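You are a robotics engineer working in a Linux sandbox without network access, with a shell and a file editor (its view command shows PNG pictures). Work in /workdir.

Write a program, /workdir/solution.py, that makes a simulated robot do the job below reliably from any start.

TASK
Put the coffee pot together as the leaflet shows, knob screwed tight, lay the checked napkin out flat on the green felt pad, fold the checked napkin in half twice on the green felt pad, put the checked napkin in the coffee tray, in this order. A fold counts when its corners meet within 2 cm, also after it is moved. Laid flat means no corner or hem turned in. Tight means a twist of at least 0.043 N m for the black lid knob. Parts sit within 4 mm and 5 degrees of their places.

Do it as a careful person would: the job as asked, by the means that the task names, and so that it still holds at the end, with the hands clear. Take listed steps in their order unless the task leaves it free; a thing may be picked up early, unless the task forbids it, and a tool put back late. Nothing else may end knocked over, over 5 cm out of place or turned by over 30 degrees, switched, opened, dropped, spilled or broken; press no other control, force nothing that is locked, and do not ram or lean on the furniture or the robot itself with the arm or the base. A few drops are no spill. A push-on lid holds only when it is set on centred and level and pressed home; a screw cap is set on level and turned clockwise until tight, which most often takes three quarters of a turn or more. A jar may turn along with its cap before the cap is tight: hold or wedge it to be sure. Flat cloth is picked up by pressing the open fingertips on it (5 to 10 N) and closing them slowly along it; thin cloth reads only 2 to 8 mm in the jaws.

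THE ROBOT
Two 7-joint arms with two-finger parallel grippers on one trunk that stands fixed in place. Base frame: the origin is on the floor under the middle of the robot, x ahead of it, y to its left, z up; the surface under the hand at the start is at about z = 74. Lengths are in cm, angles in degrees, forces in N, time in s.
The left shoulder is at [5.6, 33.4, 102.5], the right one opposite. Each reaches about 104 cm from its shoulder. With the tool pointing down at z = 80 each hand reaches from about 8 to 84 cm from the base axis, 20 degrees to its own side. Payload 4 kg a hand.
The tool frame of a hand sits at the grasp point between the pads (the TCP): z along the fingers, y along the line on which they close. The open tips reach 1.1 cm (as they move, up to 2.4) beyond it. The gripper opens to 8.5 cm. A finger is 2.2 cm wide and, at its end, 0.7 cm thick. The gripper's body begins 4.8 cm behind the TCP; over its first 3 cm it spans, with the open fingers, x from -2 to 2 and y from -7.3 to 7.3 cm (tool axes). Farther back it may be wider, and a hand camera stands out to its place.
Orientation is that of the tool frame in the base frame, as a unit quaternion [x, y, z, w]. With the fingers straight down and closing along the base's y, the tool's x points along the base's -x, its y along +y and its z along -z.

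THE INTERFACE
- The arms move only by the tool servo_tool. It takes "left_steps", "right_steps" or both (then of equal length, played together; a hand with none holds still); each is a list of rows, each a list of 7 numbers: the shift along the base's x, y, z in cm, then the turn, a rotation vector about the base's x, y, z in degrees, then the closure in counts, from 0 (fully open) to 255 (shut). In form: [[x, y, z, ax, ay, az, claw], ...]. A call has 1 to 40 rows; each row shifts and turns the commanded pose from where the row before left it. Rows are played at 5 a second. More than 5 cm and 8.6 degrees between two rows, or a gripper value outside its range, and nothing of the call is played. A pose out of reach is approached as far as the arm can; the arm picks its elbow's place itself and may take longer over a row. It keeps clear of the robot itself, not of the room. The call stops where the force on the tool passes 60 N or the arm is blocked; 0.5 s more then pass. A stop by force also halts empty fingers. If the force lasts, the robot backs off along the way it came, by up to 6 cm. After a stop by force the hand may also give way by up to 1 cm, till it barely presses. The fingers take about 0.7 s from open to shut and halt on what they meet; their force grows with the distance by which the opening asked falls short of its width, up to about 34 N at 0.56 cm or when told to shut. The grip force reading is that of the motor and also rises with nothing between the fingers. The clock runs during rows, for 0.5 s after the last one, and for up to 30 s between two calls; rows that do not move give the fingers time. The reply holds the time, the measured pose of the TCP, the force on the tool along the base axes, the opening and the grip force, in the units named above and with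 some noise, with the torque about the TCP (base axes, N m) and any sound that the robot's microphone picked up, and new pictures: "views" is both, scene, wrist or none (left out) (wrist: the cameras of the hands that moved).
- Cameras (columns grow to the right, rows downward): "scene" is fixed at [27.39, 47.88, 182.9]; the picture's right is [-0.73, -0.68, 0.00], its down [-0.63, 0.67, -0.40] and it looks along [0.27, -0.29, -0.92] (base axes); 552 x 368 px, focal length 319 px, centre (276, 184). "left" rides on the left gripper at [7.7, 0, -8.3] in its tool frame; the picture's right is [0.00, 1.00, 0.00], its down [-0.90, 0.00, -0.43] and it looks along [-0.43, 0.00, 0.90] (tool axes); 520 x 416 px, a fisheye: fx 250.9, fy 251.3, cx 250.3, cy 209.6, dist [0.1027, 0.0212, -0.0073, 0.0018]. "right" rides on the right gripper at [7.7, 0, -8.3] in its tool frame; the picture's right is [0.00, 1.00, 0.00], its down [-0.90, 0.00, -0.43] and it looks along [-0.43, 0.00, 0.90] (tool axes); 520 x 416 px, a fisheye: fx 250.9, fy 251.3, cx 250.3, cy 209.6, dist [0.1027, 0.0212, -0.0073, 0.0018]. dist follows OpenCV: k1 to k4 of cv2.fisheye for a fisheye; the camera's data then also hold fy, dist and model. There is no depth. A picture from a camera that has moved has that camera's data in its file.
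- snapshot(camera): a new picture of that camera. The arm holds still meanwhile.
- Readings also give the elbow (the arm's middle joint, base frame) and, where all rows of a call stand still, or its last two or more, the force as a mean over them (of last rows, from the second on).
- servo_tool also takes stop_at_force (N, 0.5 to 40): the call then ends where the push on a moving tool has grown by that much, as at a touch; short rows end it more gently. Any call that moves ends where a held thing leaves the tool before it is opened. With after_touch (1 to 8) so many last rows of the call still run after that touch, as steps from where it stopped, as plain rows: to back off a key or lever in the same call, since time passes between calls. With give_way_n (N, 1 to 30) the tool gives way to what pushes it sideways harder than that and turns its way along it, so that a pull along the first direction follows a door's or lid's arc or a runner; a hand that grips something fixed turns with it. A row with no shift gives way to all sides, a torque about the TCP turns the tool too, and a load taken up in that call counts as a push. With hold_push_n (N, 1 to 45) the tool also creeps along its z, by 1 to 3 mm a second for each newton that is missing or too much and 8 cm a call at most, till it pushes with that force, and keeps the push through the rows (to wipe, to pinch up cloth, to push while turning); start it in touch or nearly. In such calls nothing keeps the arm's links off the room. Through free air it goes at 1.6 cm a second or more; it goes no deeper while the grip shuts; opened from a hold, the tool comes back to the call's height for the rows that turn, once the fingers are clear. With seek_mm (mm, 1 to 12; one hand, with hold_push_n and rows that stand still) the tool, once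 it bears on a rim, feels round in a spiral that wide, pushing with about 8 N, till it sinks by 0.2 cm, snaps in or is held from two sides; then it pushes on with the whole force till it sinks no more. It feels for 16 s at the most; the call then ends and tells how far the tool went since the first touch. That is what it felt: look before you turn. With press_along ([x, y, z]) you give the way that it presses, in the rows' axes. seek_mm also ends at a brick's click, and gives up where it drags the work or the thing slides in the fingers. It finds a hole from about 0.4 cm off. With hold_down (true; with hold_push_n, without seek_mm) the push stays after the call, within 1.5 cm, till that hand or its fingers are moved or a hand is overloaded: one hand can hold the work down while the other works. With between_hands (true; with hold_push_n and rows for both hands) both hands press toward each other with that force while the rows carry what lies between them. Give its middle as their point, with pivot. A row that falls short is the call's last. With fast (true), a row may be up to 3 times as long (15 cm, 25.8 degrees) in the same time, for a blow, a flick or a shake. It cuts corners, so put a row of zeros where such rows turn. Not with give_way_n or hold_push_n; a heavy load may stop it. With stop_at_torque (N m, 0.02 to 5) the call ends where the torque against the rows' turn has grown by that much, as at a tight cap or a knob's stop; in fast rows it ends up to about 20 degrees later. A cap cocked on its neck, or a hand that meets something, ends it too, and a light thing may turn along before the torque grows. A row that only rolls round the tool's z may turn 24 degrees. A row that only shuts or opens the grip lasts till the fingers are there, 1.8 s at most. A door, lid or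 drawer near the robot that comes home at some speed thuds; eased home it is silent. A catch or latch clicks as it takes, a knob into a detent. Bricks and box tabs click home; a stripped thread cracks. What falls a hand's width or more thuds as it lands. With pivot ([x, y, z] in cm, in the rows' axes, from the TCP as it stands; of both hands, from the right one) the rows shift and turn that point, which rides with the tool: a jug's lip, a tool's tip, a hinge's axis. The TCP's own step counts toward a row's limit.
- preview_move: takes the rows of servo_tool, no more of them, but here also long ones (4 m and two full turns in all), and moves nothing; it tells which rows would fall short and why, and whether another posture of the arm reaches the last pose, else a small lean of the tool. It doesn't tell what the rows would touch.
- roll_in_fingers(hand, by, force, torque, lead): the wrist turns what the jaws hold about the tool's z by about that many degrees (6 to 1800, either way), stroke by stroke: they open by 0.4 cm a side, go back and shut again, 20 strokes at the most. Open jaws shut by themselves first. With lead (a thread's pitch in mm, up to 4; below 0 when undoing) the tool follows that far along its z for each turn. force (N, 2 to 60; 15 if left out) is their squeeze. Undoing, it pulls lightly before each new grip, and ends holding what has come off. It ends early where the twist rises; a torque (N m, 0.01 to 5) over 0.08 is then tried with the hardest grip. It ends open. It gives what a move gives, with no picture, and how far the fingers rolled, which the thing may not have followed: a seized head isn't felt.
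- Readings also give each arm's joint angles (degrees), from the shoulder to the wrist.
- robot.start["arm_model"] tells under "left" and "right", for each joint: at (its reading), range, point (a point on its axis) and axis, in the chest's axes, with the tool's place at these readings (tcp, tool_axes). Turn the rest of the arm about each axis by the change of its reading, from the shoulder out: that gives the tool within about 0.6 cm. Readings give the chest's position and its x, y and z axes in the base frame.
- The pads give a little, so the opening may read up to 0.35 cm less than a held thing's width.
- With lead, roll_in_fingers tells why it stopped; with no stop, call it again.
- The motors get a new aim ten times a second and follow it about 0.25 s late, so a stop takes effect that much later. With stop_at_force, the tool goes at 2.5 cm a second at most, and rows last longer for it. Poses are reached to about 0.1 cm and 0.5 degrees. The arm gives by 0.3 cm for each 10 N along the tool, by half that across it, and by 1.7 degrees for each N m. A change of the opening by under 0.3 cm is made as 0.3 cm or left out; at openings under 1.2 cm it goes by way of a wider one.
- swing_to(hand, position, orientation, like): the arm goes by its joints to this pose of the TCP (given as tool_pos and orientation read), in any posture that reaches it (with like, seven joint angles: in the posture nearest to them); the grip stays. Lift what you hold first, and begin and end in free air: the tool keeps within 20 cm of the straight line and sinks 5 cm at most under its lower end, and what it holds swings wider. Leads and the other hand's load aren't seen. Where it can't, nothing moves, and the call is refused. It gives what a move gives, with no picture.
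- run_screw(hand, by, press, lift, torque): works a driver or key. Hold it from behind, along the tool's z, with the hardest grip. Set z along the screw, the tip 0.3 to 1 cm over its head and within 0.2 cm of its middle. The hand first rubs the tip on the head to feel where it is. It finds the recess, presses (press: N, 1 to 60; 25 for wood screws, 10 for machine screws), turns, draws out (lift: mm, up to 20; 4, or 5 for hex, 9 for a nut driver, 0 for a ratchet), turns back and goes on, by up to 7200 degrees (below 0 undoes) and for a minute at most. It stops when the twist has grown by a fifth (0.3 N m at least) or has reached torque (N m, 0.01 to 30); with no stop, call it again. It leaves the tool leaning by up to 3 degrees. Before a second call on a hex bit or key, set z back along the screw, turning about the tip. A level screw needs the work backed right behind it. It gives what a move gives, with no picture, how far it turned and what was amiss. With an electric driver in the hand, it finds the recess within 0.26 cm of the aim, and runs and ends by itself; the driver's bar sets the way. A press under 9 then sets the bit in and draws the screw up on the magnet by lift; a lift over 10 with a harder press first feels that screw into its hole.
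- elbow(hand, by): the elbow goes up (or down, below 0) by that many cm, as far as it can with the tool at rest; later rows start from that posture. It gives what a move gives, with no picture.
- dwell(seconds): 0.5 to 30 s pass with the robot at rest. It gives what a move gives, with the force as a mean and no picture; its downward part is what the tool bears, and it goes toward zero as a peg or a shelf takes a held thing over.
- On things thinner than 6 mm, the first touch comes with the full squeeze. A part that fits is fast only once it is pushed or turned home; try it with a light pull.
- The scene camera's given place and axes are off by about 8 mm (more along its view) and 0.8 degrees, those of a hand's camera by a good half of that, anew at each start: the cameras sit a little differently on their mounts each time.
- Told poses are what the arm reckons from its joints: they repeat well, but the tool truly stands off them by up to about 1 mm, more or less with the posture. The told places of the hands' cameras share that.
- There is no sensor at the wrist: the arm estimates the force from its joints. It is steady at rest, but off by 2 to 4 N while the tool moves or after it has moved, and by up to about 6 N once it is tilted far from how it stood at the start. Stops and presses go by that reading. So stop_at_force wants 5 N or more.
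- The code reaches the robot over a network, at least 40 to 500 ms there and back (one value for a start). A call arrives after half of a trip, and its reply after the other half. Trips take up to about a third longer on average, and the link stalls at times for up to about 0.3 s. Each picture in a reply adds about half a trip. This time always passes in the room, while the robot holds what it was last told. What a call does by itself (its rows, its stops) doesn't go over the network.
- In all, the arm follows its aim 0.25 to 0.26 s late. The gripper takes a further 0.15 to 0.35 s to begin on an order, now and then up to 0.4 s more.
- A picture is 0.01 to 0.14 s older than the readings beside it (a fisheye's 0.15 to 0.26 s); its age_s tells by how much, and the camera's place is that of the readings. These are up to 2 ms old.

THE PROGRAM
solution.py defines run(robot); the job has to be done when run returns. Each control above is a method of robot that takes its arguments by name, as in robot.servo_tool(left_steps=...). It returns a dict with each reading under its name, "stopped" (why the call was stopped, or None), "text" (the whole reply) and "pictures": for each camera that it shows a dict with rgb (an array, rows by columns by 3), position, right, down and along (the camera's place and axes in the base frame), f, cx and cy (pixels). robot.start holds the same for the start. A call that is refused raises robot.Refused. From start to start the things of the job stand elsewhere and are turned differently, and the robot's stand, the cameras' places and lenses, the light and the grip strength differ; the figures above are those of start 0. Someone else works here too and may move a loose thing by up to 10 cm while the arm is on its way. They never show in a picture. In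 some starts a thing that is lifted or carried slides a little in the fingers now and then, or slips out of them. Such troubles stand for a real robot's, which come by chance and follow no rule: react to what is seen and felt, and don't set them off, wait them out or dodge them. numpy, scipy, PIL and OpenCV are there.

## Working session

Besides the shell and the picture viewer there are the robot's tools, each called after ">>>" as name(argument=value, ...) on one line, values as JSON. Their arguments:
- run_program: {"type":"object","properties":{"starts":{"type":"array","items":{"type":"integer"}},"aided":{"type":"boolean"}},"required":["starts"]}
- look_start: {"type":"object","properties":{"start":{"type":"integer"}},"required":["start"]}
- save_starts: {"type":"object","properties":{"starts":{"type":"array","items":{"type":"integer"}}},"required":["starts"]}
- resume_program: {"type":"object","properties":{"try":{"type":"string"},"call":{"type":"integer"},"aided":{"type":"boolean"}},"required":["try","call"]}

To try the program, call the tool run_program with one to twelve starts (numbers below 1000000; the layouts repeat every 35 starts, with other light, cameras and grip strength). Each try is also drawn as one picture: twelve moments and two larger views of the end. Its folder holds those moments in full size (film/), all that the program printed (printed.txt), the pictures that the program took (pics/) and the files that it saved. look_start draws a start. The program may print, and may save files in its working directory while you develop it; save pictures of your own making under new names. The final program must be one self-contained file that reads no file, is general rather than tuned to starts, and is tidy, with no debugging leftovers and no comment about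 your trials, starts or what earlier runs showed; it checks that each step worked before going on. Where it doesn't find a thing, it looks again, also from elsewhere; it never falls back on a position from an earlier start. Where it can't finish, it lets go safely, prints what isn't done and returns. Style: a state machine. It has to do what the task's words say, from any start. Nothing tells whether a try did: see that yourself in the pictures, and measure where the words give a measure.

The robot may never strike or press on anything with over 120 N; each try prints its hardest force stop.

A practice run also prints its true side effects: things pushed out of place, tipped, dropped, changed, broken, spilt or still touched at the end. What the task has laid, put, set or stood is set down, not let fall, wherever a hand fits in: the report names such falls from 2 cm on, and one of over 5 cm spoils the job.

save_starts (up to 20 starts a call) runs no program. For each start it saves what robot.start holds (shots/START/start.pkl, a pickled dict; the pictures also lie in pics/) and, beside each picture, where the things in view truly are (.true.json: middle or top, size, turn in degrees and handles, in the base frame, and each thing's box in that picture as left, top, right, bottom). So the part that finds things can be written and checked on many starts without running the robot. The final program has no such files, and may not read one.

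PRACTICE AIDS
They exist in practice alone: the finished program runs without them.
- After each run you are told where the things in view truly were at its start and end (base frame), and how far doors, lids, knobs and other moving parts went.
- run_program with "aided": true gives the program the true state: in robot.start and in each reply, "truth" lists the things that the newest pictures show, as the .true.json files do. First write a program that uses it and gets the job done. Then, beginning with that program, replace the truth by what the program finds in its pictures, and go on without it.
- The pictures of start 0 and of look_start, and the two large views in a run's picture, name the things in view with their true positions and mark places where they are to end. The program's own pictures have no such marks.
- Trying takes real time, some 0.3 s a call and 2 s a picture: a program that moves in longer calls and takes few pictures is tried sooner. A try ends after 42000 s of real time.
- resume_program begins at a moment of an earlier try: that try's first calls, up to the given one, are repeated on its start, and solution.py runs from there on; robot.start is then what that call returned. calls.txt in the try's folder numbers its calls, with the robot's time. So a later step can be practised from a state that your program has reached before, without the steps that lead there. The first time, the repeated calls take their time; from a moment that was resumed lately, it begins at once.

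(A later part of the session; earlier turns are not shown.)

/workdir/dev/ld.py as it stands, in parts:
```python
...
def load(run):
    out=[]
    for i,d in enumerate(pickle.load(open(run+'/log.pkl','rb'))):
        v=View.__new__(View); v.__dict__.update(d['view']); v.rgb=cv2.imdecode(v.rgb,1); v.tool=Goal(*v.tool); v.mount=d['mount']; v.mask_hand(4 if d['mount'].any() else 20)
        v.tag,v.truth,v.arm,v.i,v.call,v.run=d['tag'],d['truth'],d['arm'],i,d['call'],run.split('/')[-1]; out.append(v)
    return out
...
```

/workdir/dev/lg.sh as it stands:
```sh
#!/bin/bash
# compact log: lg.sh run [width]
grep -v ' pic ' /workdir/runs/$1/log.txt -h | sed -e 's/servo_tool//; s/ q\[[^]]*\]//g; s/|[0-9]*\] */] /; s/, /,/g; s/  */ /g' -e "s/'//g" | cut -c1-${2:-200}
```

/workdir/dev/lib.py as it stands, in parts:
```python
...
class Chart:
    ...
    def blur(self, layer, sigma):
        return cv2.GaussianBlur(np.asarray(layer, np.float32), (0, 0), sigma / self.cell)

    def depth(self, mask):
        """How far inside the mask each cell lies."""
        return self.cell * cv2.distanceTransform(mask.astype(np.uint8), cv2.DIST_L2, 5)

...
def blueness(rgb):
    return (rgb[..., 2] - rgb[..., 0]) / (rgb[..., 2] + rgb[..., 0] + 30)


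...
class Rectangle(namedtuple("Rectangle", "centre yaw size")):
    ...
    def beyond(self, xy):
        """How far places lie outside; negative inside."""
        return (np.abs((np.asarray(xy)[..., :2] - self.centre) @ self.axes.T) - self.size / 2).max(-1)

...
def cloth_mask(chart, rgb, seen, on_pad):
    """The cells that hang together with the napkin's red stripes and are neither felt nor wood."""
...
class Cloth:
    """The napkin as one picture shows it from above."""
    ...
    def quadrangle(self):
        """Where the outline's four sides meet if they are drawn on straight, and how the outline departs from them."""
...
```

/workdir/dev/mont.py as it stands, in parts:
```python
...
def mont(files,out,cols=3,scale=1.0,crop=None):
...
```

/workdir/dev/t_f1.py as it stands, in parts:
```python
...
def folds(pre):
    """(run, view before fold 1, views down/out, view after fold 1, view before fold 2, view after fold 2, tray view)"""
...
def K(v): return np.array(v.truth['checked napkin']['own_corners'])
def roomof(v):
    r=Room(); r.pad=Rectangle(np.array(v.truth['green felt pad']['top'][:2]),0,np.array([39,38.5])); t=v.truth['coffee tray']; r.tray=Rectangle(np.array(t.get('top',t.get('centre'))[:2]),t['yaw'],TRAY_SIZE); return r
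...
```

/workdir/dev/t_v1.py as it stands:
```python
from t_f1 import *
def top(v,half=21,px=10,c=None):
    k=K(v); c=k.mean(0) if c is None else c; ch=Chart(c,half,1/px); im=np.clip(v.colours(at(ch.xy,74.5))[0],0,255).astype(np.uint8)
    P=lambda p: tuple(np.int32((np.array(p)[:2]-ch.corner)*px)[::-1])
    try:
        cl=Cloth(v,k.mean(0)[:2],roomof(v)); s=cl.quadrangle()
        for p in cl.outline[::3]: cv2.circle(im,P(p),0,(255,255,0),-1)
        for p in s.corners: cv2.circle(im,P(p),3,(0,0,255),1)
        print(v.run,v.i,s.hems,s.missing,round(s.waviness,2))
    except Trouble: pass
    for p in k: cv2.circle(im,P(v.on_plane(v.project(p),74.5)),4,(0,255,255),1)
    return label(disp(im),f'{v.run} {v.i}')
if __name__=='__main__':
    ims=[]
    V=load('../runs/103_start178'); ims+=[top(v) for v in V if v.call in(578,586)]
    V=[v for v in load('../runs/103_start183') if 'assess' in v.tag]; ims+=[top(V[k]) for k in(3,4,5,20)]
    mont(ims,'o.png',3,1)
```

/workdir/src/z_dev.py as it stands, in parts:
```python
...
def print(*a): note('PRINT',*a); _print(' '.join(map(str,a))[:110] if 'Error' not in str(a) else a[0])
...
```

View /workdir/dev/o.png

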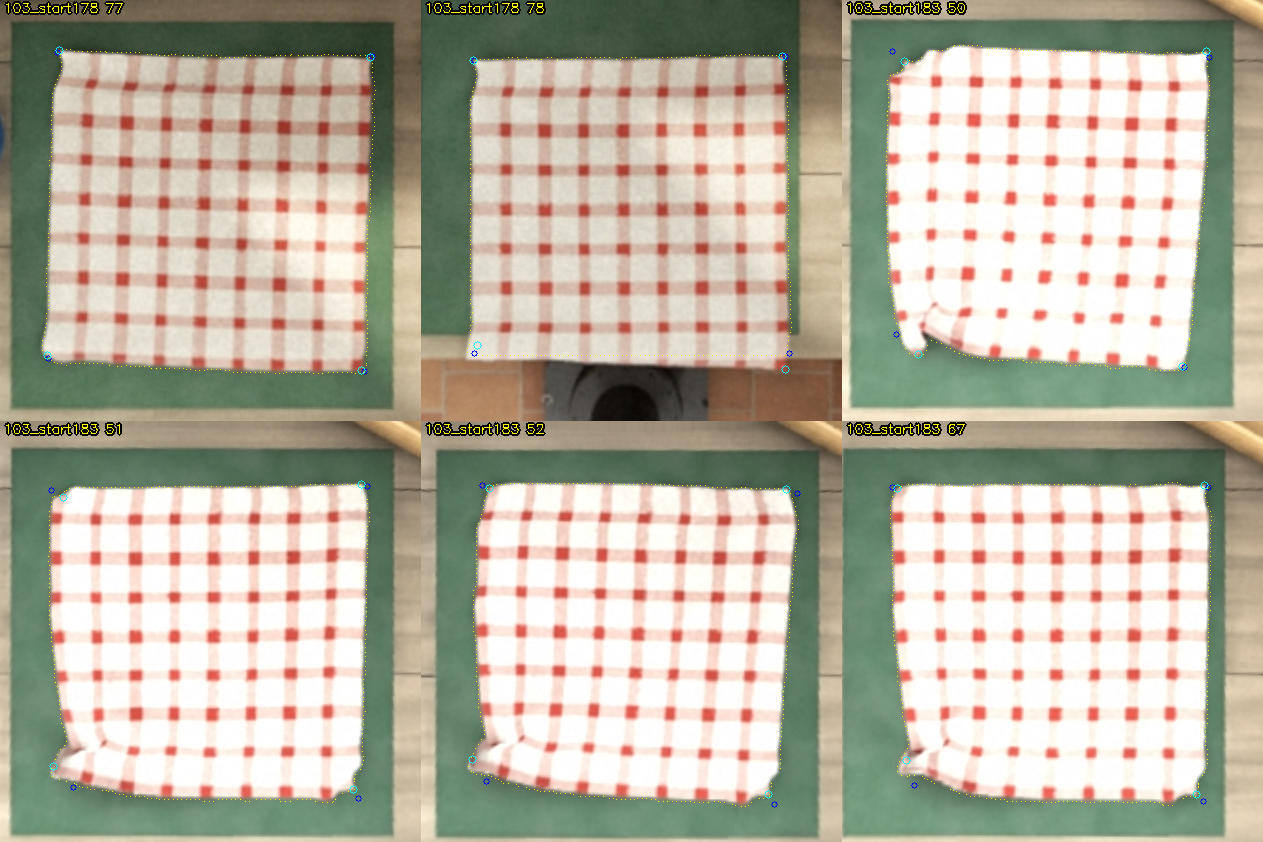

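```bash
cd /workdir/dev; for s in 159 175 176 178 184; do echo == $s; grep -h "\] FOLD\|PRINT the \|\] TRAY\|TRIAL shut" ../runs/103_start$s/log.txt | sed 's/|[0-9]*\]/]/; s/  */ /g; s/TRIAL shut \(\[[^]]*\]\).*/shut \1/; s/\(FOLD[02].*\) \[\[.*/\1/; s/\(TRAY [^[]*\).*/\1/' | cut -c1-210; done
```

```text
== 159
[657] FOLD0 gaps 43.43 hems [31.13 31.23 31.65 31.24] miss [0.13 0.62 0.71 0.53] 0.65
[713] shut [0.15, 0.15]
[745] FOLD1 gaps [0.64 0.95] hems [15.78 31.9 15.56 31.63] miss [0.2 0.89 0.23 0.25] 0.48 [[55.2 -7.9 75.4] [55.5 -7. 75.4] [54.9 22.8 74.5] [55.2 23.2 74.9]]
[745] PRINT the corners of the fold do not meet
[936] FOLD0 gaps 43.18 hems [31.35 31.5 31.89 31.31] miss [0.69 0.75 0.73 0.74] 0.30
[992] shut [0.15, 0.15]
[1024] FOLD1 gaps [0.51 0.92] hems [15.6 31.52 15.28 31.78] miss [0.22 0.36 0.36 0.31] 0.37 [[55.1 -7.6 75.7] [55.2 23.1 75.6] [55.2 23.2 75.1] [55.3 -6.7 75.7]]
[1026] FOLD1 gaps [0.51 0.92] hems [15.63 31.57 15.25 32.14] miss [0.22 0.35 0.29 0.17] 0.43 [[55.1 -7.6 75.7] [55.2 23.1 75.6] [55.2 23.2 75.1] [55.3 -6.7 75.7]]
[1046] FOLD1 gaps [0.59 0.93] hems [31.3 15.22 31.58 15.46] miss [0.34 0.41 0.18 0.29] 0.48 [[43. 2.4 75.7] [73.2 3.2 75.8] [73.5 3.3 75.3] [43.9 2.2 75.6]]
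[1095] shut [0.21, 0.21]
[1127] FOLD2 gaps 0.52 hems [15.48 15.6 15.51 16.02] miss [0.34 0.24 0.1 0.36] 0.22
[1135] FOLD2 gaps 0.52 hems [15.64 15.61 15.62 15.91] miss [0.23 0.33 0.13 0.4 ] 0.18
[1156] FOLD2 gaps 0.62 hems [15.56 15.47 15.73 15.5 ] miss [0.24 0.08 0.35 0.21] 0.13
[1188] shut [2.85, 0.45]
[1225] TRAY 0.96 0.91 
== 175
[742] FOLD0 gaps 44.07 hems [30.99 31.31 31.13 31.66] miss [0.36 0.92 0.5 0.89] 0.35
[805] shut [0.16, 0.16]
[841] FOLD1 gaps [0.55 0.96] hems [15.85 31.93 15.31 31.56] miss [0.21 0.14 0.59 0.2 ] 0.48 [[55.3 27.4 74.9] [55.5 -2.7 75. ] [56.3 -3.2 75.2] [55.1 27.9 74.8]]
[843] FOLD1 gaps [0.55 0.96] hems [15.84 31.5 15.39 31.45] miss [0.21 0.2 0.55 0.21] 0.40 [[55.3 27.4 74.9] [55.5 -2.7 75. ] [56.3 -3.2 75.2] [55.1 27.9 74.8]]
[866] FOLD1 gaps [0.55 0.88] hems [31.27 15.4 31.13 15.79] miss [0.37 0.55 0.06 0.28] 0.31 [[73.1 8.1 75. ] [43.3 7. 75. ] [42.8 6.3 75.2] [73.6 8.3 74.9]]
[920] shut [0.21, 0.21]
[954] FOLD2 gaps 2.48 hems [15.94 16.98 15.68 15.6 ] miss [0.06 1.49 0.24 0.41] 0.19
[954] PRINT the corners of the fold do not meet
[1211] FOLD0 gaps 43.63 hems [30.83 31.72 31.59 30.62] miss [0.6 0.96 0.29 0.64] 0.37
[1273] shut [0.12, 0.12]
[1308] FOLD1 gaps [0.42 0.52] hems [15.18 31.37 15.67 31.24] miss [0.15 0.82 0.45 0.24] 0.47 [[56. -2.4 74.5] [55.6 -2.5 74.6] [55.1 28. 75.1] [55.4 27.7 75.4]]
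[1311] FOLD1 gaps [0.42 0.52] hems [15.24 31.63 15.63 31.19] miss [0.07 1. 0.56 0.28] 0.60 [[56. -2.4 74.5] [55.6 -2.5 74.6] [55.1 28. 75.1] [55.4 27.7 75.4]]
[1333] FOLD1 gaps [0.42 0.54] hems [30.53 15.59 31.51 15.17] miss [0.59 0.4 0.22 0.21] 0.70 [[44.2 5.7 74.5] [44.1 6.1 74.6] [73.9 8.5 75.1] [73.6 8.1 75.3]]
[1400] shut [0.23, 0.21]
[1434] FOLD2 gaps 2.07 hems [15.82 16.86 15.75 15.54] miss [0.06 0.94 0.37 0.2 ] 0.31
[1434] PRINT the corners of the fold do not meet
[2172] FOLD0 gaps 43.63 hems [30.93 31.24 31.41 31.21] miss [0.68 0.45 0.64 0.51] 0.47
[2216] shut [0.12, 0.12]
[2252] FOLD1 gaps [0.77 0.81] hems [15.29 31.52 15.69 32.08] miss [0.43 0.06 0.41 0.44] 0.33 [[56.3 27.8 74.8] [55.1 -3.1 75.5] [55. -3.5 74.8] [56.4 27.1 74.5]]
[2254] FOLD1 gaps [0.77 0.81] hems [15.09 31.32 15.62 31.93] miss [0.27 0.07 0.48 0.4 ] 0.40 [[56.3 27.8 74.8] [55.1 -3.1 75.5] [55. -3.5 74.8] [56.4 27.1 74.5]]
[2276] FOLD1 gaps [0.67 0.87] hems [31.09 15.64 31.49 15.33] miss [0.25 0.44 0.23 0.3 ] 0.41 [[73.5 7.6 74.8] [43. 6.6 75.5] [42.5 6.7 74.8] [72.9 7.6 74.5]]
[2316] shut [0.21, 0.21]
[2350] FOLD2 gaps 2.74 hems [16.14 17.46 15.66 15.79] miss [0.3 1.38 0.51 0.28] 0.27
[2350] PRINT the napkin does not lie as it should after 2 folds
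[2610] FOLD0 gaps 43.59 hems [30.61 31.51 31.15 30.85] miss [0.58 0.42 0.46 0.52] 0.40
[2655] shut [0.12, 0.12]
[2690] FOLD1 gaps [0.82 1.81] hems [15.17 32.21 15.44 30.95] miss [0.05 0.26 0.51 0.2 ] 0.42 [[55.4 -2.9 75.1] [55.1 27.5 74.7] [54.9 27.5 76.5] [55.2 -2.9 75.9]]
[2693] FOLD1 gaps [0.82 1.81] hems [15.23 32.23 15.51 30.92] miss [0.09 0.2 0.66 0.26] 0.46 [[55.4 -2.9 75.1] [55.1 27.5 74.7] [54.9 27.5 76.5] [55.2 -2.9 75.9]]
[2715] FOLD1 gaps [0.75 1.7 ] hems [31.03 15.48 31.2 14.97] miss [0.25 0.59 0.15 0.2 ] 0.66 [[43.4 6.4 75.1] [73.3 8. 74.7] [73.3 8.1 76.4] [43.6 6.6 75.8]]
[2755] shut [0.23, 0.23]
[2789] FOLD2 gaps 1.73 hems [15.99 16.25 15.35 15.8 ] miss [0.18 1.01 0.19 0.35] 0.32
[2789] PRINT the corners of the fold do not meet
[3348] FOLD0 gaps 43.78 hems [30.37 31.18 30.97 30.89] miss [0.64 0.54 0.08 0.17] 0.40
[3410] shut [0.16, 0.16]
[3447] FOLD1 gaps [0.28 0.46] hems [15.66 31.8 15.4 31.85] miss [0.4 0.66 0.45 0.26] 0.39 [[56.2 28.3 75.3] [56.2 -2. 74.7] [56.4 -2.2 74.7] [56. 28.7 75.2]]
[3449] FOLD1 gaps [0.28 0.46] hems [15.57 31.77 15.24 31.8 ] miss [0.28 0.65 0.38 0.13] 0.42 [[56.2 28.3 75.3] [56.2 -2. 74.7] [56.4 -2.2 74.7] [56. 28.7 75.2]]
[3472] FOLD1 gaps [0.22 0.32] hems [31.55 15.31 31.27 15.65] miss [0.68 0.31 0.11 0.32] 0.40 [[73.3 7.6 75.3] [43.1 6.7 74.7] [42.8 6.6 74.7] [73.4 7.8 75.3]]
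[3511] shut [0.21, 0.21]
[3546] FOLD2 gaps 1.45 hems [15.75 16.1 15.73 15.89] miss [0.15 0.56 0.29 0.46] 0.25
[3556] FOLD2 gaps 1.45 hems [15.69 16.08 15.54 15.84] miss [0.16 0.52 0.26 0.39] 0.23
[3577] FOLD2 gaps 1.45 hems [16. 15.55 15.62 15.76] miss [0.48 0.29 0.27 0.05] 0.19
[3611] shut [2.81, 0.32]
[3649] TRAY 0.93 1.91 
== 176
[718] FOLD0 gaps 43.35 hems [30.47 31.06 31.43 30.87] miss [0.46 0.3 1.02 0.38] 0.45
[761] shut [0.16, 0.16]
[796] FOLD1 gaps [1.1 1.33] hems [15.56 30.75 15.68 32.32] miss [0.41 0.14 0.36 0.5 ] 0.54 [[56.8 -1.8 75.4] [55.7 -1.8 75.4] [55.7 27.9 74.5] [55.3 28.8 75.4]]
[798] FOLD1 gaps [1.1 1.33] hems [20.28 33.75 19.45 32.07] miss [0.1 0.14 4.38 0.26] 4.73 [[56.8 -1.8 75.4] [55.7 -1.8 75.4] [55.7 27.9 74.5] [55.3 28.8 75.4]]
[798] PRINT the napkin does not lie as it should after 1 folds
[1161] FOLD0 gaps 43.72 hems [30.96 30.85 31.46 31.52] miss [0.4 0.59 0.14 1.03] 0.59
[1204] shut [0.16, 0.16]
[1239] FOLD1 gaps [0.73 0.75] hems [19.69 31.77 19.51 31.58] miss [0.67 0.22 3.89 0.23] 4.52 [[56.7 27.3 75.1] [56. 27.4 74.9] [57.3 -3.5 75.4] [56.8 -3.1 75. ]]
[1239] PRINT the napkin does not lie as it should after 1 folds
[1381] FOLD0 gaps 42.87 hems [31.8 38.02 33.4 35.93] miss [0.88 1.01 0.15 4.96] 4.65
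[1381] PRINT the napkin does not lie as it should after 0 folds
[1442] FOLD0 gaps 42.87 hems [31.25 31.31 31.49 31.16] miss [0.99 0.45 0.84 0.3 ] 0.44
[1485] shut [0.16, 0.19]
[1520] FOLD1 gaps [0.65 0.73] hems [15.79 32.04 15.6 31.8 ] miss [0.14 0.06 0.83 0.1 ] 0.60 [[55.7 27.5 75.1] [55.8 28.2 74.9] [56.2 -2.5 75.1] [55.8 -2.4 74.6]]
[1522] FOLD1 gaps [0.65 0.73] hems [15.83 32.13 15.68 31.97] miss [0.01 0.01 0.79 0.26] 0.70 [[55.7 27.5 75.1] [55.8 28.2 74.9] [56.2 -2.5 75.1] [55.8 -2.4 74.6]]
[1543] FOLD1 gaps [0.64 0.68] hems [30.96 15.5 31.7 15.56] miss [0.41 0.85 0.1 0.5 ] 0.53 [[72.6 7.8 74.8] [73.2 7.9 74.6] [43. 6.5 75.2] [43.1 6.8 74.6]]
[1582] shut [0.19, 0.19]
[1616] FOLD2 gaps 1.58 hems [16.08 16. 15.91 15.78] miss [0.25 0.72 0.49 0.4 ] 0.34
[1625] FOLD2 gaps 1.58 hems [16.18 16. 15.87 15.71] miss [0.16 0.68 0.52 0.32] 0.40
[1647] FOLD2 gaps 1.47 hems [16.05 15.87 15.76 15.82] miss [0.6 0.45 0.38 0.04] 0.56
[1681] shut [2.81, 0.32]
[1720] TRAY 0.98 1.58 
== 178
[946] FOLD0 gaps 43.57 hems [31.56 31.45 31.61 31.12] miss [0.58 0.61 0.36 0.49] 0.63
[988] shut [0.15, 0.2]
[1022] FOLD1 gaps [1.04 1.87] hems [15.91 31.66 15.94 32.45] miss [0.19 0.24 0.24 0.39] 0.50 [[ 56.1 -16.7 76.3] [ 55.6 -16.8 74.5] [ 55.5 13.7 74.8] [ 55.8 13.7 75.8]]
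[1024] FOLD1 gaps [1.04 1.87] hems [15.94 31.71 15.72 32.36] miss [0.2 0.37 0.22 0.34] 0.33 [[ 56.1 -16.7 76.3] [ 55.6 -16.8 74.5] [ 55.5 13.7 74.8] [ 55.8 13.7 75.8]]
[1044] FOLD1 gaps [0.95 1.77] hems [31.34 15.77 32.13 15.94] miss [0.23 0.21 0.25 0.22] 0.41 [[43. -8.4 76.2] [42.9 -7.9 74.5] [73.2 -7.2 74.8] [73.1 -7.5 75.7]]
[1084] shut [0.28, 0.2]
[1117] FOLD2 gaps 1.75 hems [15.37 16.59 16.18 16.09] miss [0.58 0.7 0.35 0.5 ] 0.24
[1117] PRINT the corners of the fold do not meet
[1649] FOLD0 gaps 43.53 hems [31.49 31.56 30.68 31.65] miss [0.46 0.53 0.61 0.32] 0.54
[1691] shut [0.0, 0.15]
[1736] FOLD0 gaps 43.63 hems [31.58 31.15 30.88 31.67] miss [0.37 0.44 0.55 0.19] 0.48
[1778] shut [0.0, 0.15]
[1822] FOLD0 gaps 43.49 hems [31.58 30.93 30.88 31.8 ] miss [0.41 0.32 0.54 0.22] 0.43
[1864] shut [0.0, 0.2]
[1909] FOLD0 gaps 43.56 hems [31.7 30.91 30.84 31.71] miss [0.48 0.48 0.57 0.18] 0.48
[1952] shut [0.0, 0.15]
[1997] FOLD0 gaps 43.63 hems [31.61 30.97 30.83 31.75] miss [0.56 0.39 0.56 0.17] 0.41
[2039] shut [0.0, 0.15]
[2083] FOLD0 gaps 43.56 hems [31.51 31.05 30.92 31.7 ] miss [0.4 0.46 0.54 0.18] 0.55
[2125] shut [0.0, 0.2]
[2170] FOLD0 gaps 43.56 hems [31.51 30.92 30.81 31.72] miss [0.65 0.4 0.45 0.09] 0.54
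[2212] shut [0.0, 0.2]
[2257] FOLD0 gaps 43.56 hems [31.46 30.93 30.76 31.71] miss [0.56 0.49 0.54 0.17] 0.52
[2299] shut [0.0, 0.15]
== 184
[1629] FOLD0 gaps 43.45 hems [31.24 30.77 31.09 31.37] miss [0.39 0.44 0.57 0.25] 0.50
[1698] shut [0.15, 0.15]
[1735] FOLD1 gaps [1.18 1.24] hems [15.47 31.69 15.44 32.58] miss [0.16 0.48 0.08 0.34] 0.66 [[ 57.1 16.7 76.1] [ 56.9 15.7 75.4] [ 54.5 -13.7 74.5] [ 54.8 -14. 75.6]]
[1738] FOLD1 gaps [1.18 1.24] hems [15.62 31.72 15.42 32.52] miss [0.36 0.45 0.06 0.35] 0.68 [[ 57.1 16.7 76.1] [ 56.9 15.7 75.4] [ 54.5 -13.7 74.5] [ 54.8 -14. 75.6]]
[1761] FOLD1 gaps [0.81 1.18] hems [31.44 15.51 31.92 15.48] miss [0.38 0.13 0.31 0.34] 0.47 [[72.7 -2.9 76.1] [71.8 -2.6 75.4] [42.5 -3.2 74.5] [42.4 -3.3 75.3]]
[1804] shut [0.2, 0.2]
[1841] FOLD2 gaps 1.83 hems [15.7 16.48 16.14 15.8 ] miss [0.23 0.82 0.25 0.29] 0.40
[1841] PRINT the corners of the fold do not meet
[2444] FOLD0 gaps 43.78 hems [31.2 31.33 31.31 31.16] miss [0.52 0.78 0.32 0.23] 0.22
[2512] shut [0.15, 0.15]
[2549] FOLD1 gaps [0.58 0.91] hems [15.8 31.01 14.28 33.2 ] miss [0.33 0.21 0.1 0.68] 0.93 [[ 55.6 -12.5 75. ] [ 55.3 -12.5 74.5] [ 55.8 17.7 74.5] [ 55.5 18.5 74.8]]
[2549] PRINT the napkin does not lie as it should after 1 folds
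[3109] FOLD0 gaps 43.78 hems [30.96 31.59 31.54 31.68] miss [0.38 0.72 0.31 0.75] 0.38
[3177] shut [0.15, 0.15]
[3214] FOLD1 gaps [0.75 0.79] hems [15.86 32.11 15.5 32.14] miss [0.2 0.45 0.36 0.22] 0.36 [[ 55.2 17.7 75.2] [ 55.5 -12.4 75.2] [ 56. -12.8 75.6] [ 55. 18. 75.9]]
[3218] FOLD1 gaps [0.75 0.79] hems [15.94 32.06 15.4 32.14] miss [0.12 0.42 0.37 0.26] 0.40 [[ 55.2 17.7 75.2] [ 55.5 -12.4 75.2] [ 56. -12.8 75.6] [ 55. 18. 75.9]]
[3240] FOLD1 gaps [0.78 0.93] hems [31.11 15.57 31.73 15.73] miss [0.13 0.45 0.32 0.33] 0.44 [[73. -1.3 74.5] [43.4 -3.8 75.2] [43.1 -4.4 75.6] [73.2 -1.2 75.4]]
[3284] shut [0.29, 0.2]
[3320] FOLD2 gaps 1.04 hems [15.73 15.65 16.02 16.3 ] miss [0.1 0.3 0.24 0.44] 0.25
[3330] FOLD2 gaps 1.04 hems [15.89 15.61 16.18 16.24] miss [0.2 0.31 0.25 0.47] 0.22
[3354] FOLD2 gaps 1.02 hems [15.53 15.91 16.1 15.97] miss [0.26 0.2 0.28 0.28] 0.14
[3392] shut [2.84, 0.35]
[3432] TRAY 0.97 0.91 
```

```bash
cd /workdir/dev; cat > t_v2.py <<'E'
from t_v1 import *
F=folds(['103'])
ims=[]
A=[c for c in F if c['run']=='103/176']
ims+=[top(A[0]['t1']),top(A[1]['f1'])]
A=[c for c in F if c['run']=='103/184']
ims+=[top(A[1]['f1'])]
A=[c for c in F if c['run']=='103/175']
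ims+=[top(c['f2'],14,15,K(c['f2']).mean(0)[:2]+[-7,7]) for c in A[:3]]
mont(ims,'o.png',3,1)
E
python3 t_v2.py; python3 t_fo.py 103 | cut -c1-420
```

```text
103_start176 59 [20.36 33.43 20.16 32.04] [0.08 0.21 4.97 0.28] 5.17
103_start176 74 [19.71 31.63 19.56 31.55] [0.67 0.19 3.87 0.28] 4.52
103_start184 112 [15.86 30.85 14.34 33.23] [0.31 0.16 0.08 0.74] 0.9
103_start175 61 [15.96 16.88 15.7  15.55] [0.04 1.38 0.15 0.48] 0.24
103_start175 82 [15.8  16.81 15.78 15.58] [0.11 0.95 0.35 0.34] 0.32
103_start175 110 [16.11 17.36 15.69 15.74] [0.17 1.41 0.47 0.22] 0.35
103/158 L[-0.1 -0.1  0.1] R[-0.6 -1.3  0.7] | g0.2,0.2 n[ 0.8  0.4 -0.5] f[-0.2  0.1  0.1] d[ 0.2  0.2  0.2] =1.0 | g0.36 0.9 0.7 0.7 1.2
103/159 L[ 0.3  0.4  0.4] R[-0.3 -0.9  0.0] L[ 0.0 -0.1  0.5] R[-0.2 -0.9  0.0] | g0.21,0.21 n[ 0.5 -0.1 -0.1] f[-0.1 -0.1  0.0] d[ 0.0  0.2  0.2] =0.5 | g0.45 0.6 0.3 0.4 0.9
103/175 L[-0.2  0.5 -0.1] R[ 0.8 -0.5  0.2] | g0.21,0.21 n[ 0.5 -0.2 -0.2] f[-0.4 -0.1  0.0] d[ 1.5  1.6  0.1] =2.5 L[-0.3  0.3 -0.3] R[-0.4 -0.1  0.1] | g0.23,0.21 n[ 0.0  0.4 -0.2] f[-0.2 -0.4  0.2] d[ 0.7  1.5  0.0] =2.1 L[-0.1  0.7  0.3] R[ 0.1  0.4  0.7] | g0.21,0.21 n[ 0.3  0.0  0.8] f[-0.6 -0.1 -0.3] d[ 1.5  1.8  0.2] =2.7 L[-0.2  0.0  1.8] R[-0.2  0.0  0.8] | g0.23,0.23 n[ 0.1  0.0  0.0] f[-0.3 -0.2 -1.0] d[ 
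103/176 L[-0.4  0.9  0.9] R[ 1.1  0.0  0.0] L[-0.7  0.1 -0.2] R[ 0.5 -0.4  0.4] L[ 0.1  0.7 -0.2] R[ 0.4 -0.1  0.5] | g0.19,0.19 n[ 0.3 -0.2 -0.7] f[-0.7  0.0  0.1] d[ 0.5  0.8  0.8] =1.6 | g0.32 1.4 1.7 1.6 1.6
103/177 L[ 0.7  0.3  0.4] R[-0.3 -0.3  0.0] | g0.21,0.21 n[ 0.4  0.3  0.0] f[-0.3  0.6 -0.1] d[ 0.3  0.2  0.6] =1.0 | g0.36 1.1 0.9 0.9 0.8
103/178 L[ 0.3  0.0  1.0] R[ 0.5  0.1  1.8] | g0.28,0.2 n[-0.4  0.9  0.5] f[-0.7 -0.6  0.8] d[ 0.5  0.8  0.1] =1.7 miss miss miss miss miss miss miss
103/179
103/180 L[ 0.8  0.6  0.6] R[ 0.9  0.0  0.3] | g0.26,0.26 n[ 0.0  1.0  0.4] f[-0.5  0.8 -0.2] d[ 0.5  0.2  0.3] =1.2 | g0.29 1.2 1.2 1.1 1.2
103/181 L[ 0.3  0.5  0.4] R[ 0.1 -0.7  0.5] | g0.21,0.21 n[ 0.6  0.0 -0.2] f[-0.4  0.3  0.0] d[ 0.0 -0.2  0.2] =0.6 | g0.36 0.7 0.8 0.9 1.1
103/182
103/183
103/184 L[ 0.2  1.0  0.7] R[ 0.3 -0.3  1.1] | g0.2,0.2 n[-0.1 -0.1 -0.1] f[-0.7  0.0 -0.1] d[ 1.2  0.8  0.3] =1.8 L[-0.3  0.8  0.3] R[ 0.3  0.0  0.5] L[-0.2  0.3  0.7] R[ 0.5 -0.4  0.4] | g0.29,0.2 n[ 0.1 -0.6 -0.2] f[-0.1  0.2  0.0] d[ 0.9  0.2  0.2] =1.0 | g0.35 1.2 1.2 1.3 0.9
L [-0.1  0.4  0.4] [ 0.4  0.3  0.5]
R [ 0.2 -0.2  0.4] [ 0.5  0.4  0.5]
2 [ 0.5  0.8  0.2] [ 0.5  0.6  0.3]
```

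View /workdir/dev/o.png

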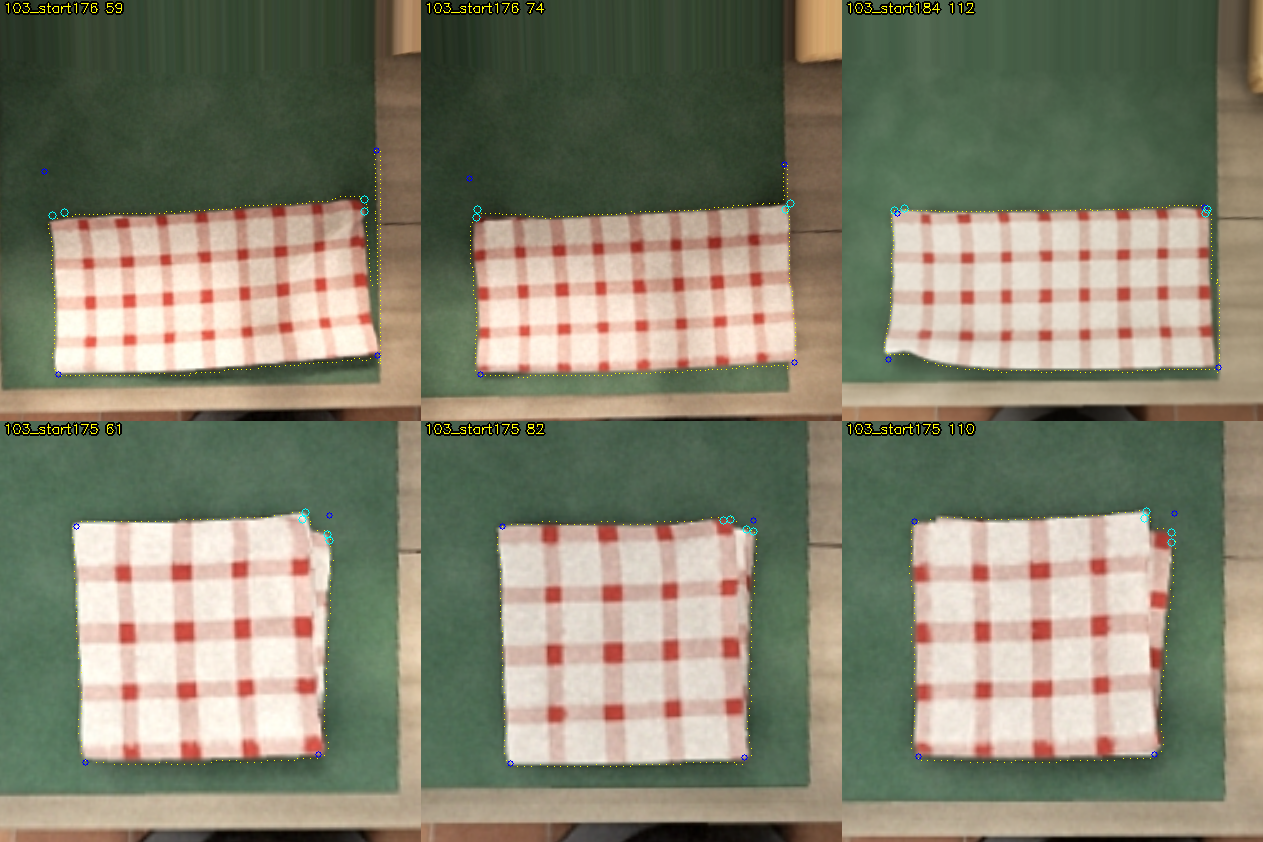

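```bash
cd /workdir; dev/lg.sh 103_start175 300 | awk '/STATE fold_again 1/{f=1} /STATE spread 2/{f=0} f' | awk '/TRIAL shut/{f=1} f' | cut -c1-250 | grep -v swing_to | head -24
```

```text
[920] TRIAL shut [0.21,0.21] [[65.2 0.9 75. ] [35.1 1.6 75. ] [34.4 1.1 75.4] [65.7 1.1 74.9]]
[920] STATE carry 1
[928] #336 |l [47.77,15.83,86.75] F[-1.3,-5.6,3.6] T0.31 g0.21 E37 |r [47.54,0.67,86.59] F[-1.8,9.0,-0.7] T-0.18 g0.16 E-33 stops so far: 1
[928] drift [0.2 0.5] 0.71
[928] drift [0.5 1. ] 0.80
[928] TRIAL top [[56.34 16.89] [57.01 1.34]] [[55.4 1. 75. ] [47.4 1.6 86. ] [47.6 1. 86.4] [55.9 1.2 74.9]]
[935] #339 |l [55.85,16.97,76.92] F[0.8,-5.8,5.4] T0.13 g0.21 E35 |r [56.4,1.72,76.98] F[-2.3,8.5,-0.6] T-0.19 g0.16 E-28 stops so far: 1
[935] TRIAL down [0.21,0.16] [[55.4 1. 75. ] [56.3 2.6 76.3] [56.4 2. 76.7] [55.9 1.1 74.9]]
[939] #340 |l [55.68,20.72,83.19] F[0.7,0.2,1.8] T0.0 g2.81 E36 |r [56.48,-2.02,83.25] F[-1.5,2.3,-3.2] T-0.15 g2.76 E-30 stops so far: 1
[939] TRIAL out [2.81,2.76] [[55.4 0.7 74.5] [56.8 2.5 74.7] [57.3 2.3 74.5] [55.8 0.8 74.5]]
[942] #341 |l [43.55,22.49,98.02] F[0.3,1.6,2.9] T-0.02 g2.81 E35 |r [44.69,-4.86,98.05] F[-1.2,0.6,-1.3] T-0.06 g2.76 E-32 stops so far: 1
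[952] STATE check 1
[954] #344 |r [42.8,9.12,106.81] F[0.1,0.9,-0.1] T0.0 g8.51 E-17 stops so far: 1
[954] FOLD2 gaps 2.48 hems [15.94 16.98 15.68 15.6 ] miss [0.06 1.49 0.24 0.41] 0.19 [[55.4 0.7 74.5] [56.8 2.5 74.7] [57.3 2.3 74.5] [55.8 0.8 74.5]]
[954] PRINT the corners of the fold do not meet
```

```bash
cd /workdir/dev; cat > t_f3.py <<'E'
import sys,re,glob,numpy as np
np.set_printoptions(formatter={'float':lambda x:'%4.1f'%x},linewidth=200)
def A(m): return np.array([float(x) for x in re.findall(r'-?\d+\.?\d*',m)])
def C(l): return A(re.findall(r'\[\[.*?\]\]',l)[-1]).reshape(-1,3)
fold=sys.argv[1]; rows=[]
for d in sorted(sum([glob.glob('../runs/%s_start*'%r) for r in sys.argv[2:]],[]),key=lambda s:(s.split('_')[0],int(s.split('start')[1]))):
    L=[l for l in open(d+'/log.txt') if ' pic ' not in l]
    for k,l in enumerate(L):
        if '] FOLD' in l: n=l.split('FOLD')[1][0]
        if 'TRIAL shut' in l: sh=k
        if 'TRIAL top' in l and n==fold:
            try: dn=next(j for j in range(k,k+6) if 'TRIAL down' in L[j]); ot=next(j for j in range(dn,dn+6) if 'TRIAL out' in L[j])
            except StopIteration: continue
            c0=C(L[sh]); o=np.argsort(c0[:,0]); near,far=o[:2],o[2:]; near=near[np.argsort(-c0[near,1])]; far=far[np.argsort(-c0[far,1])]
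            est=A(re.findall(r'\[\[.*?\]\]',l)[0]).reshape(2,2); t,dw,ou=C(l)[:,:2],C(L[dn])[:,:2],C(L[ot])[:,:2]
            F=[A(x)[1] for x in re.findall(r' F(\[.*?\])',L[dn-1])]
            for j in ((1,) if fold=='1' else (0,1)):
                nn,ff=(near,far) if fold=='1' else (near[[j]],far[[j]])
                r=np.r_[est[j]-t[ff].mean(0),dw[nn].mean(0)-est[j],(ou-dw)[nn].mean(0),-(ou-t)[ff].mean(0),ou[nn].mean(0)-ou[ff].mean(0),(F[1]-F[0])/2]
                rows.append(np.r_[j,r]); print(d[8:].replace('_start','/').ljust(7),'LR'[j],'see',r[:2],'hold',r[2:4],'rel',r[4:6],'base',r[6:8],'=',r[8:10],'F%.0f'%r[10],L[k-2+j].split()[-1])
rows=np.array(rows)
for j in set(rows[:,0]): print(rows[rows[:,0]==j,1:].mean(0),rows[rows[:,0]==j,1:].std(0))
E
python3 t_f3.py 1 096 102 103; python3 t_f3.py 0 096 102 103 | tail -2
```

```text
096/3   R see [ 0.2 -0.3] hold [-0.3  0.4] rel [ 0.5 -0.1] base [-0.1  0.1] = [ 0.3  0.1] F5 0.92
096/9   R see [ 1.4 -0.3] hold [-0.2  0.8] rel [ 0.0 -0.7] base [-0.1  0.1] = [ 1.1 -0.2] F8 0.91
096/71  R see [ 0.7 -0.1] hold [-0.9  0.6] rel [ 0.4 -1.0] base [-0.1  0.0] = [ 0.1 -0.4] F8 0.95
096/72  R see [ 0.8  0.2] hold [-0.2  0.8] rel [ 0.3 -0.7] base [-0.0  0.1] = [ 0.9  0.4] F4 0.96
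096/76  R see [ 0.5 -0.1] hold [-0.6  0.7] rel [ 0.1 -1.0] base [-0.1 -0.0] = [ 0.1 -0.3] F7 0.95
096/77  R see [ 0.4 -0.4] hold [-0.9  0.5] rel [ 0.4 -0.1] base [-0.0  0.2] = [-0.0  0.1] F8 0.96
102/142 R see [ 0.8 -0.1] hold [-0.9  0.5] rel [ 0.8 -0.2] base [-0.4  0.3] = [ 0.1  0.4] F7 0.84
102/147 R see [ 1.2 -0.3] hold [-0.4  0.9] rel [ 0.3 -0.4] base [-0.2  0.2] = [ 0.9  0.3] F5 0.88
102/148 R see [ 1.7 -0.1] hold [-0.4  0.8] rel [ 0.2 -0.6] base [-0.7  0.4] = [ 0.9  0.4] F4 0.77
102/148 R see [ 0.5 -0.4] hold [-0.6  0.9] rel [ 0.3 -0.8] base [-0.1  0.1] = [ 0.1 -0.2] F6 0.92
102/149 R see [ 1.0  0.3] hold [-0.5  0.5] rel [ 0.8 -0.2] base [-0.1  0.2] = [ 1.2  0.8] F8 0.92
102/149 R see [ 1.1  0.1] hold [ 0.1  1.2] rel [ 0.2 -0.5] base [-0.1  0.2] = [ 1.3  1.0] F7 0.84
102/150 R see [ 1.0 -0.6] hold [-0.5  1.0] rel [ 0.5 -0.0] base [-0.1  0.1] = [ 0.8  0.5] F6 0.84
102/151 R see [ 0.9 -0.4] hold [-1.0  0.6] rel [-0.0 -0.7] base [-0.1 -0.1] = [-0.3 -0.5] F4 0.84
102/152 R see [ 0.7 -0.1] hold [-0.7  1.1] rel [ 0.1 -0.1] base [-0.5  0.3] = [-0.3  1.2] F7 0.91
102/153 R see [ 0.3 -0.0] hold [-0.5  0.6] rel [ 0.3 -0.8] base [-0.1  0.1] = [ 0.0 -0.1] F7 0.92
102/154 R see [ 0.6 -0.5] hold [-0.4  0.3] rel [ 0.2 -1.0] base [-0.0 -0.0] = [ 0.4 -1.2] F9 0.89
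102/155 R see [ 1.1 -0.1] hold [-0.8  0.6] rel [ 0.3 -0.7] base [-0.4 -0.0] = [ 0.2 -0.1] F9 0.86
102/156 R see [ 1.0 -0.2] hold [-1.0  1.3] rel [ 0.4 -1.1] base [-0.2  0.1] = [ 0.3  0.2] F9 0.89
102/157 R see [ 0.2 -0.6] hold [-0.1  0.5] rel [ 0.1 -0.5] base [-0.3  0.5] = [-0.0  0.0] F7 0.95
103/158 R see [ 0.3 -0.1] hold [-0.3  0.7] rel [ 0.2 -0.4] base [-0.0  0.1] = [ 0.2  0.2] F9 0.85
103/159 R see [ 0.9 -0.0] hold [-1.1  0.5] rel [ 0.5 -0.4] base [-0.1  0.2] = [ 0.0  0.2] F6 0.91
103/175 R see [ 1.4  0.2] hold [-0.7  1.0] rel [ 0.7  0.1] base [ 0.1  0.3] = [ 1.5  1.6] F7 0.80
103/175 R see [ 0.8  0.1] hold [-0.0  1.6] rel [ 0.0 -0.2] base [-0.1  0.1] = [ 0.7  1.5] F3 0.87
103/175 R see [ 1.2  0.2] hold [-0.7  0.5] rel [ 1.2  0.5] base [-0.1  0.5] = [ 1.5  1.8] F9 0.85
103/175 R see [ 1.4  0.1] hold [-0.3  1.1] rel [ 0.2 -0.6] base [-0.3  0.6] = [ 0.9  1.2] F6 0.88
103/175 R see [ 1.3  0.5] hold [-1.2  0.6] rel [ 0.4 -0.4] base [-0.1  0.1] = [ 0.5  0.8] F8 0.85
103/176 R see [ 1.5  0.0] hold [-0.7  0.7] rel [ 0.1  0.0] base [-0.3  0.1] = [ 0.5  0.8] F8 0.86
103/177 R see [ 0.6 -0.5] hold [-0.2  0.6] rel [ 0.6  0.0] base [-0.6 -0.0] = [ 0.3  0.2] F7 0.94
103/178 R see [ 0.3 -0.1] hold [-0.5  1.0] rel [ 0.8 -0.3] base [-0.1  0.2] = [ 0.5  0.8] F5 0.83
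103/180 R see [ 0.9 -0.5] hold [-0.2  1.1] rel [ 0.1 -0.6] base [-0.3  0.1] = [ 0.5  0.2] F8 0.93
103/181 R see [ 0.4 -0.3] hold [-0.9  0.2] rel [ 0.6  0.0] base [-0.1 -0.0] = [ 0.0 -0.2] F6 0.74
103/184 R see [ 1.5  0.1] hold [-0.6  0.7] rel [ 0.5 -0.3] base [-0.2  0.2] = [ 1.2  0.8] F9 0.78
103/184 R see [ 0.9 -0.2] hold [-0.5  0.7] rel [ 0.5 -0.4] base [-0.1  0.2] = [ 0.9  0.2] F5 0.82
[ 0.9 -0.1 -0.5  0.8  0.4 -0.4 -0.2  0.2  0.5  0.4  6.7] [ 0.4  0.3  0.3  0.3  0.3  0.4  0.2  0.2  0.5  0.6  1.7]
[ 0.4  0.7 -0.6 -1.5  0.7  1.4 -0.4 -0.2  0.1  0.4  2.2] [ 0.3  0.3  0.4  0.6  0.4  0.8  0.3  0.2  0.4  0.5  2.1]
[ 0.4 -0.6 -0.6  0.0  0.7  0.0 -0.3  0.2  0.2 -0.3  2.2] [ 0.4  0.4  0.3  0.4  0.4  0.3  0.4  0.2  0.5  0.5  2.1]
```

```bash
cd /workdir/dev; grep -h KEEP ../runs/103_start*/log.txt | sed "s/.*'pad': //; s/'tray.*//" | python3 -c "
import sys,numpy as np
for l in sys.stdin: p=eval(l.strip().rstrip(',')); print(np.round(np.r_[p[0],p[1],p[2]],2))"; cat > t_s5.py <<'E'
from t_v1 import *
import lib,inspect
F=pickle.load(open('/tmp/folds.pkl','rb'))+folds(['103'])
pickle.dump(F,open('/tmp/folds2.pkl','wb'))
def po(m):
    def pick_out(self, rgb, seen, room):
        chart, pad = self.chart, room.pad
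        x, y = np.moveaxis(chart.xy - pad.centre, -1, 0)
        table = (x > -pad.size[0] / 2 - 2) & ((x < 24) | (y < -14))
        clear = (np.abs(room.tray.beyond(chart.xy)) > 1.2) & (chart.depth(chart.blur(blueness(rgb), 0.4) < 0.2) > 1.0)
        return cloth_mask(chart, rgb, seen & table & clear, pad.beyond(chart.xy) < -m)
    return pick_out
n=0
for c in F[25:]:
    for k in('f0','f1','f2'):
        if k not in c: continue
        v=c[k]; S=[]
        for m in(.3,.9):
            Cloth.pick_out=po(m); S.append(Cloth(v,K(v).mean(0)[:2],roomof(v)).quadrangle())
        n+=1
        if np.abs(S[0].corners-S[1].corners).max()>.25: print(c['run'],k,*[f'{s.hems}{s.missing}' for s in S],flush=True)
print(n)
E
timeout 590 python3 t_s5.py
```

```text
[58.06 15.14 -0.26 39.19 38.67]
[57.95 10.44  0.4  38.68 38.16]
[57.95 10.44  0.4  38.68 38.16]
[58.16 15.22 -0.13 39.04 38.54]
[58.16 15.22 -0.13 39.04 38.54]
[58.16 15.22 -0.13 39.04 38.54]
[58.16 15.22 -0.13 39.04 38.54]
[58.16 15.22 -0.13 39.04 38.54]
[58.1  15.3  -0.09 38.98 38.48]
[58.1  15.3  -0.09 38.98 38.48]
[58.1  15.3  -0.09 38.98 38.48]
[58.1  15.3  -0.09 38.98 38.48]
[62.99 10.31  0.16 38.87 38.36]
[57.93  0.25 -0.24 38.71 38.22]
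[57.93  0.25 -0.24 38.71 38.22]
[63.01  5.11 -0.24 38.98 38.5 ]
[57.91  5.37 -0.28 38.85 38.35]
[57.99 15.19 -0.19 39.04 38.54]
[57.96 -4.81 -0.36 38.84 38.33]
[57.94  5.27  0.   38.84 38.32]
[57.94  5.27  0.   38.84 38.32]
[57.94  5.27  0.   38.84 38.32]
079/48 f1 [15.24 31.32 15.01 32.04][0.3  0.33 0.65 0.3 ] [15.27 31.3  15.01 31.61][0.13 0.31 0.65 0.3 ]
079/52 f2 [15.29 15.64 16.12 15.72][0.31 0.21 0.58 0.37] [15.95 15.64 16.41 15.78][0.06 0.21 0.58 0.59]
096/9 f1 [15.66 32.2  15.96 32.21][0.21 0.37 0.4  0.35] [15.58 32.67 15.95 32.98][0.18 0.09 0.39 0.35]
096/72 f1 [15.4  31.4  15.29 31.88][0.44 0.21 0.39 0.38] [15.39 31.98 15.27 31.56][0.69 0.1  0.38 0.38]
096/77 f1 [15.68 31.49 15.84 31.38][0.06 0.39 0.52 0.21] [15.65 31.75 15.77 31.86][0.4  0.48 0.51 0.18]
102/142 f1 [15.93 31.73 15.29 31.84][0.36 0.55 0.11 0.32] [15.99 31.89 15.28 31.37][0.15 0.61 0.11 0.31]
102/148 f1 [16.23 31.85 14.89 32.64][0.25 0.31 0.49 0.77] [16.25 32.41 14.88 32.65][0.67 0.66 0.48 0.77]
102/149 f1 [15.67 31.61 15.49 32.56][0.32 0.26 0.18 0.34] [15.64 32.36 15.46 32.3 ][0.15 0.55 0.17 0.31]
102/152 f1 [15.32 31.48 15.2  31.54][0.17 1.11 0.51 0.07] [15.35 30.95 15.2  31.22][0.25 0.75 0.51 0.08]
102/154 f1 [16.   32.1  15.7  31.83][0.47 0.39 0.31 0.2 ] [15.94 31.9  15.71 32.1 ][0.06 0.21 0.31 0.2 ]
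103/159 f1 [15.75 31.78 15.54 32.16][0.54 0.54 0.17 0.36] [15.89 32.   15.55 31.85][0.54 0.61 0.17 0.36]
103/159 f1 [15.62 31.55 15.33 31.97][0.32 0.35 0.34 0.33] [15.62 31.41 15.32 32.28][0.42 0.35 0.34 0.33]
103/175 f1 [15.17 31.57 15.71 31.19][0.1  0.92 0.49 0.23] [15.19 32.05 15.62 31.22][0.43 1.34 0.48 0.17]
103/175 f1 [15.29 31.55 15.66 32.01][0.45 0.08 0.37 0.36] [15.3  31.55 15.67 32.35][0.06 0.08 0.37 0.37]
103/176 f1 [20.32 33.34 20.25 32.03][0.1  0.14 4.85 0.48] [15.53 30.97 15.55 31.74][0.17 0.21 0.39 0.37]
103/176 f1 [19.71 31.64 19.56 31.55][0.67 0.2  3.87 0.28] [15.62 31.41 15.61 31.63][0.67 0.52 0.52 0.34]
103/176 f1 [15.8  32.16 15.56 31.93][0.01 0.04 0.82 0.18] [15.75 31.72 15.54 31.32][0.2  0.69 0.82 0.18]
103/180 f1 [15.87 31.79 15.88 32.88][0.08 0.54 0.35 0.19] [15.88 31.66 15.88 32.4 ][0.29 0.33 0.35 0.19]
103/184 f1 [15.46 31.66 15.41 32.23][0.14 0.44 0.08 0.32] [16.83 31.62 15.41 32.65][0.89 0.42 0.07 0.33]
103/184 f1 [15.86 30.85 14.34 33.23][0.31 0.16 0.08 0.74] [15.9  31.69 14.3  32.97][0.05 0.72 0.09 0.71]
133
```

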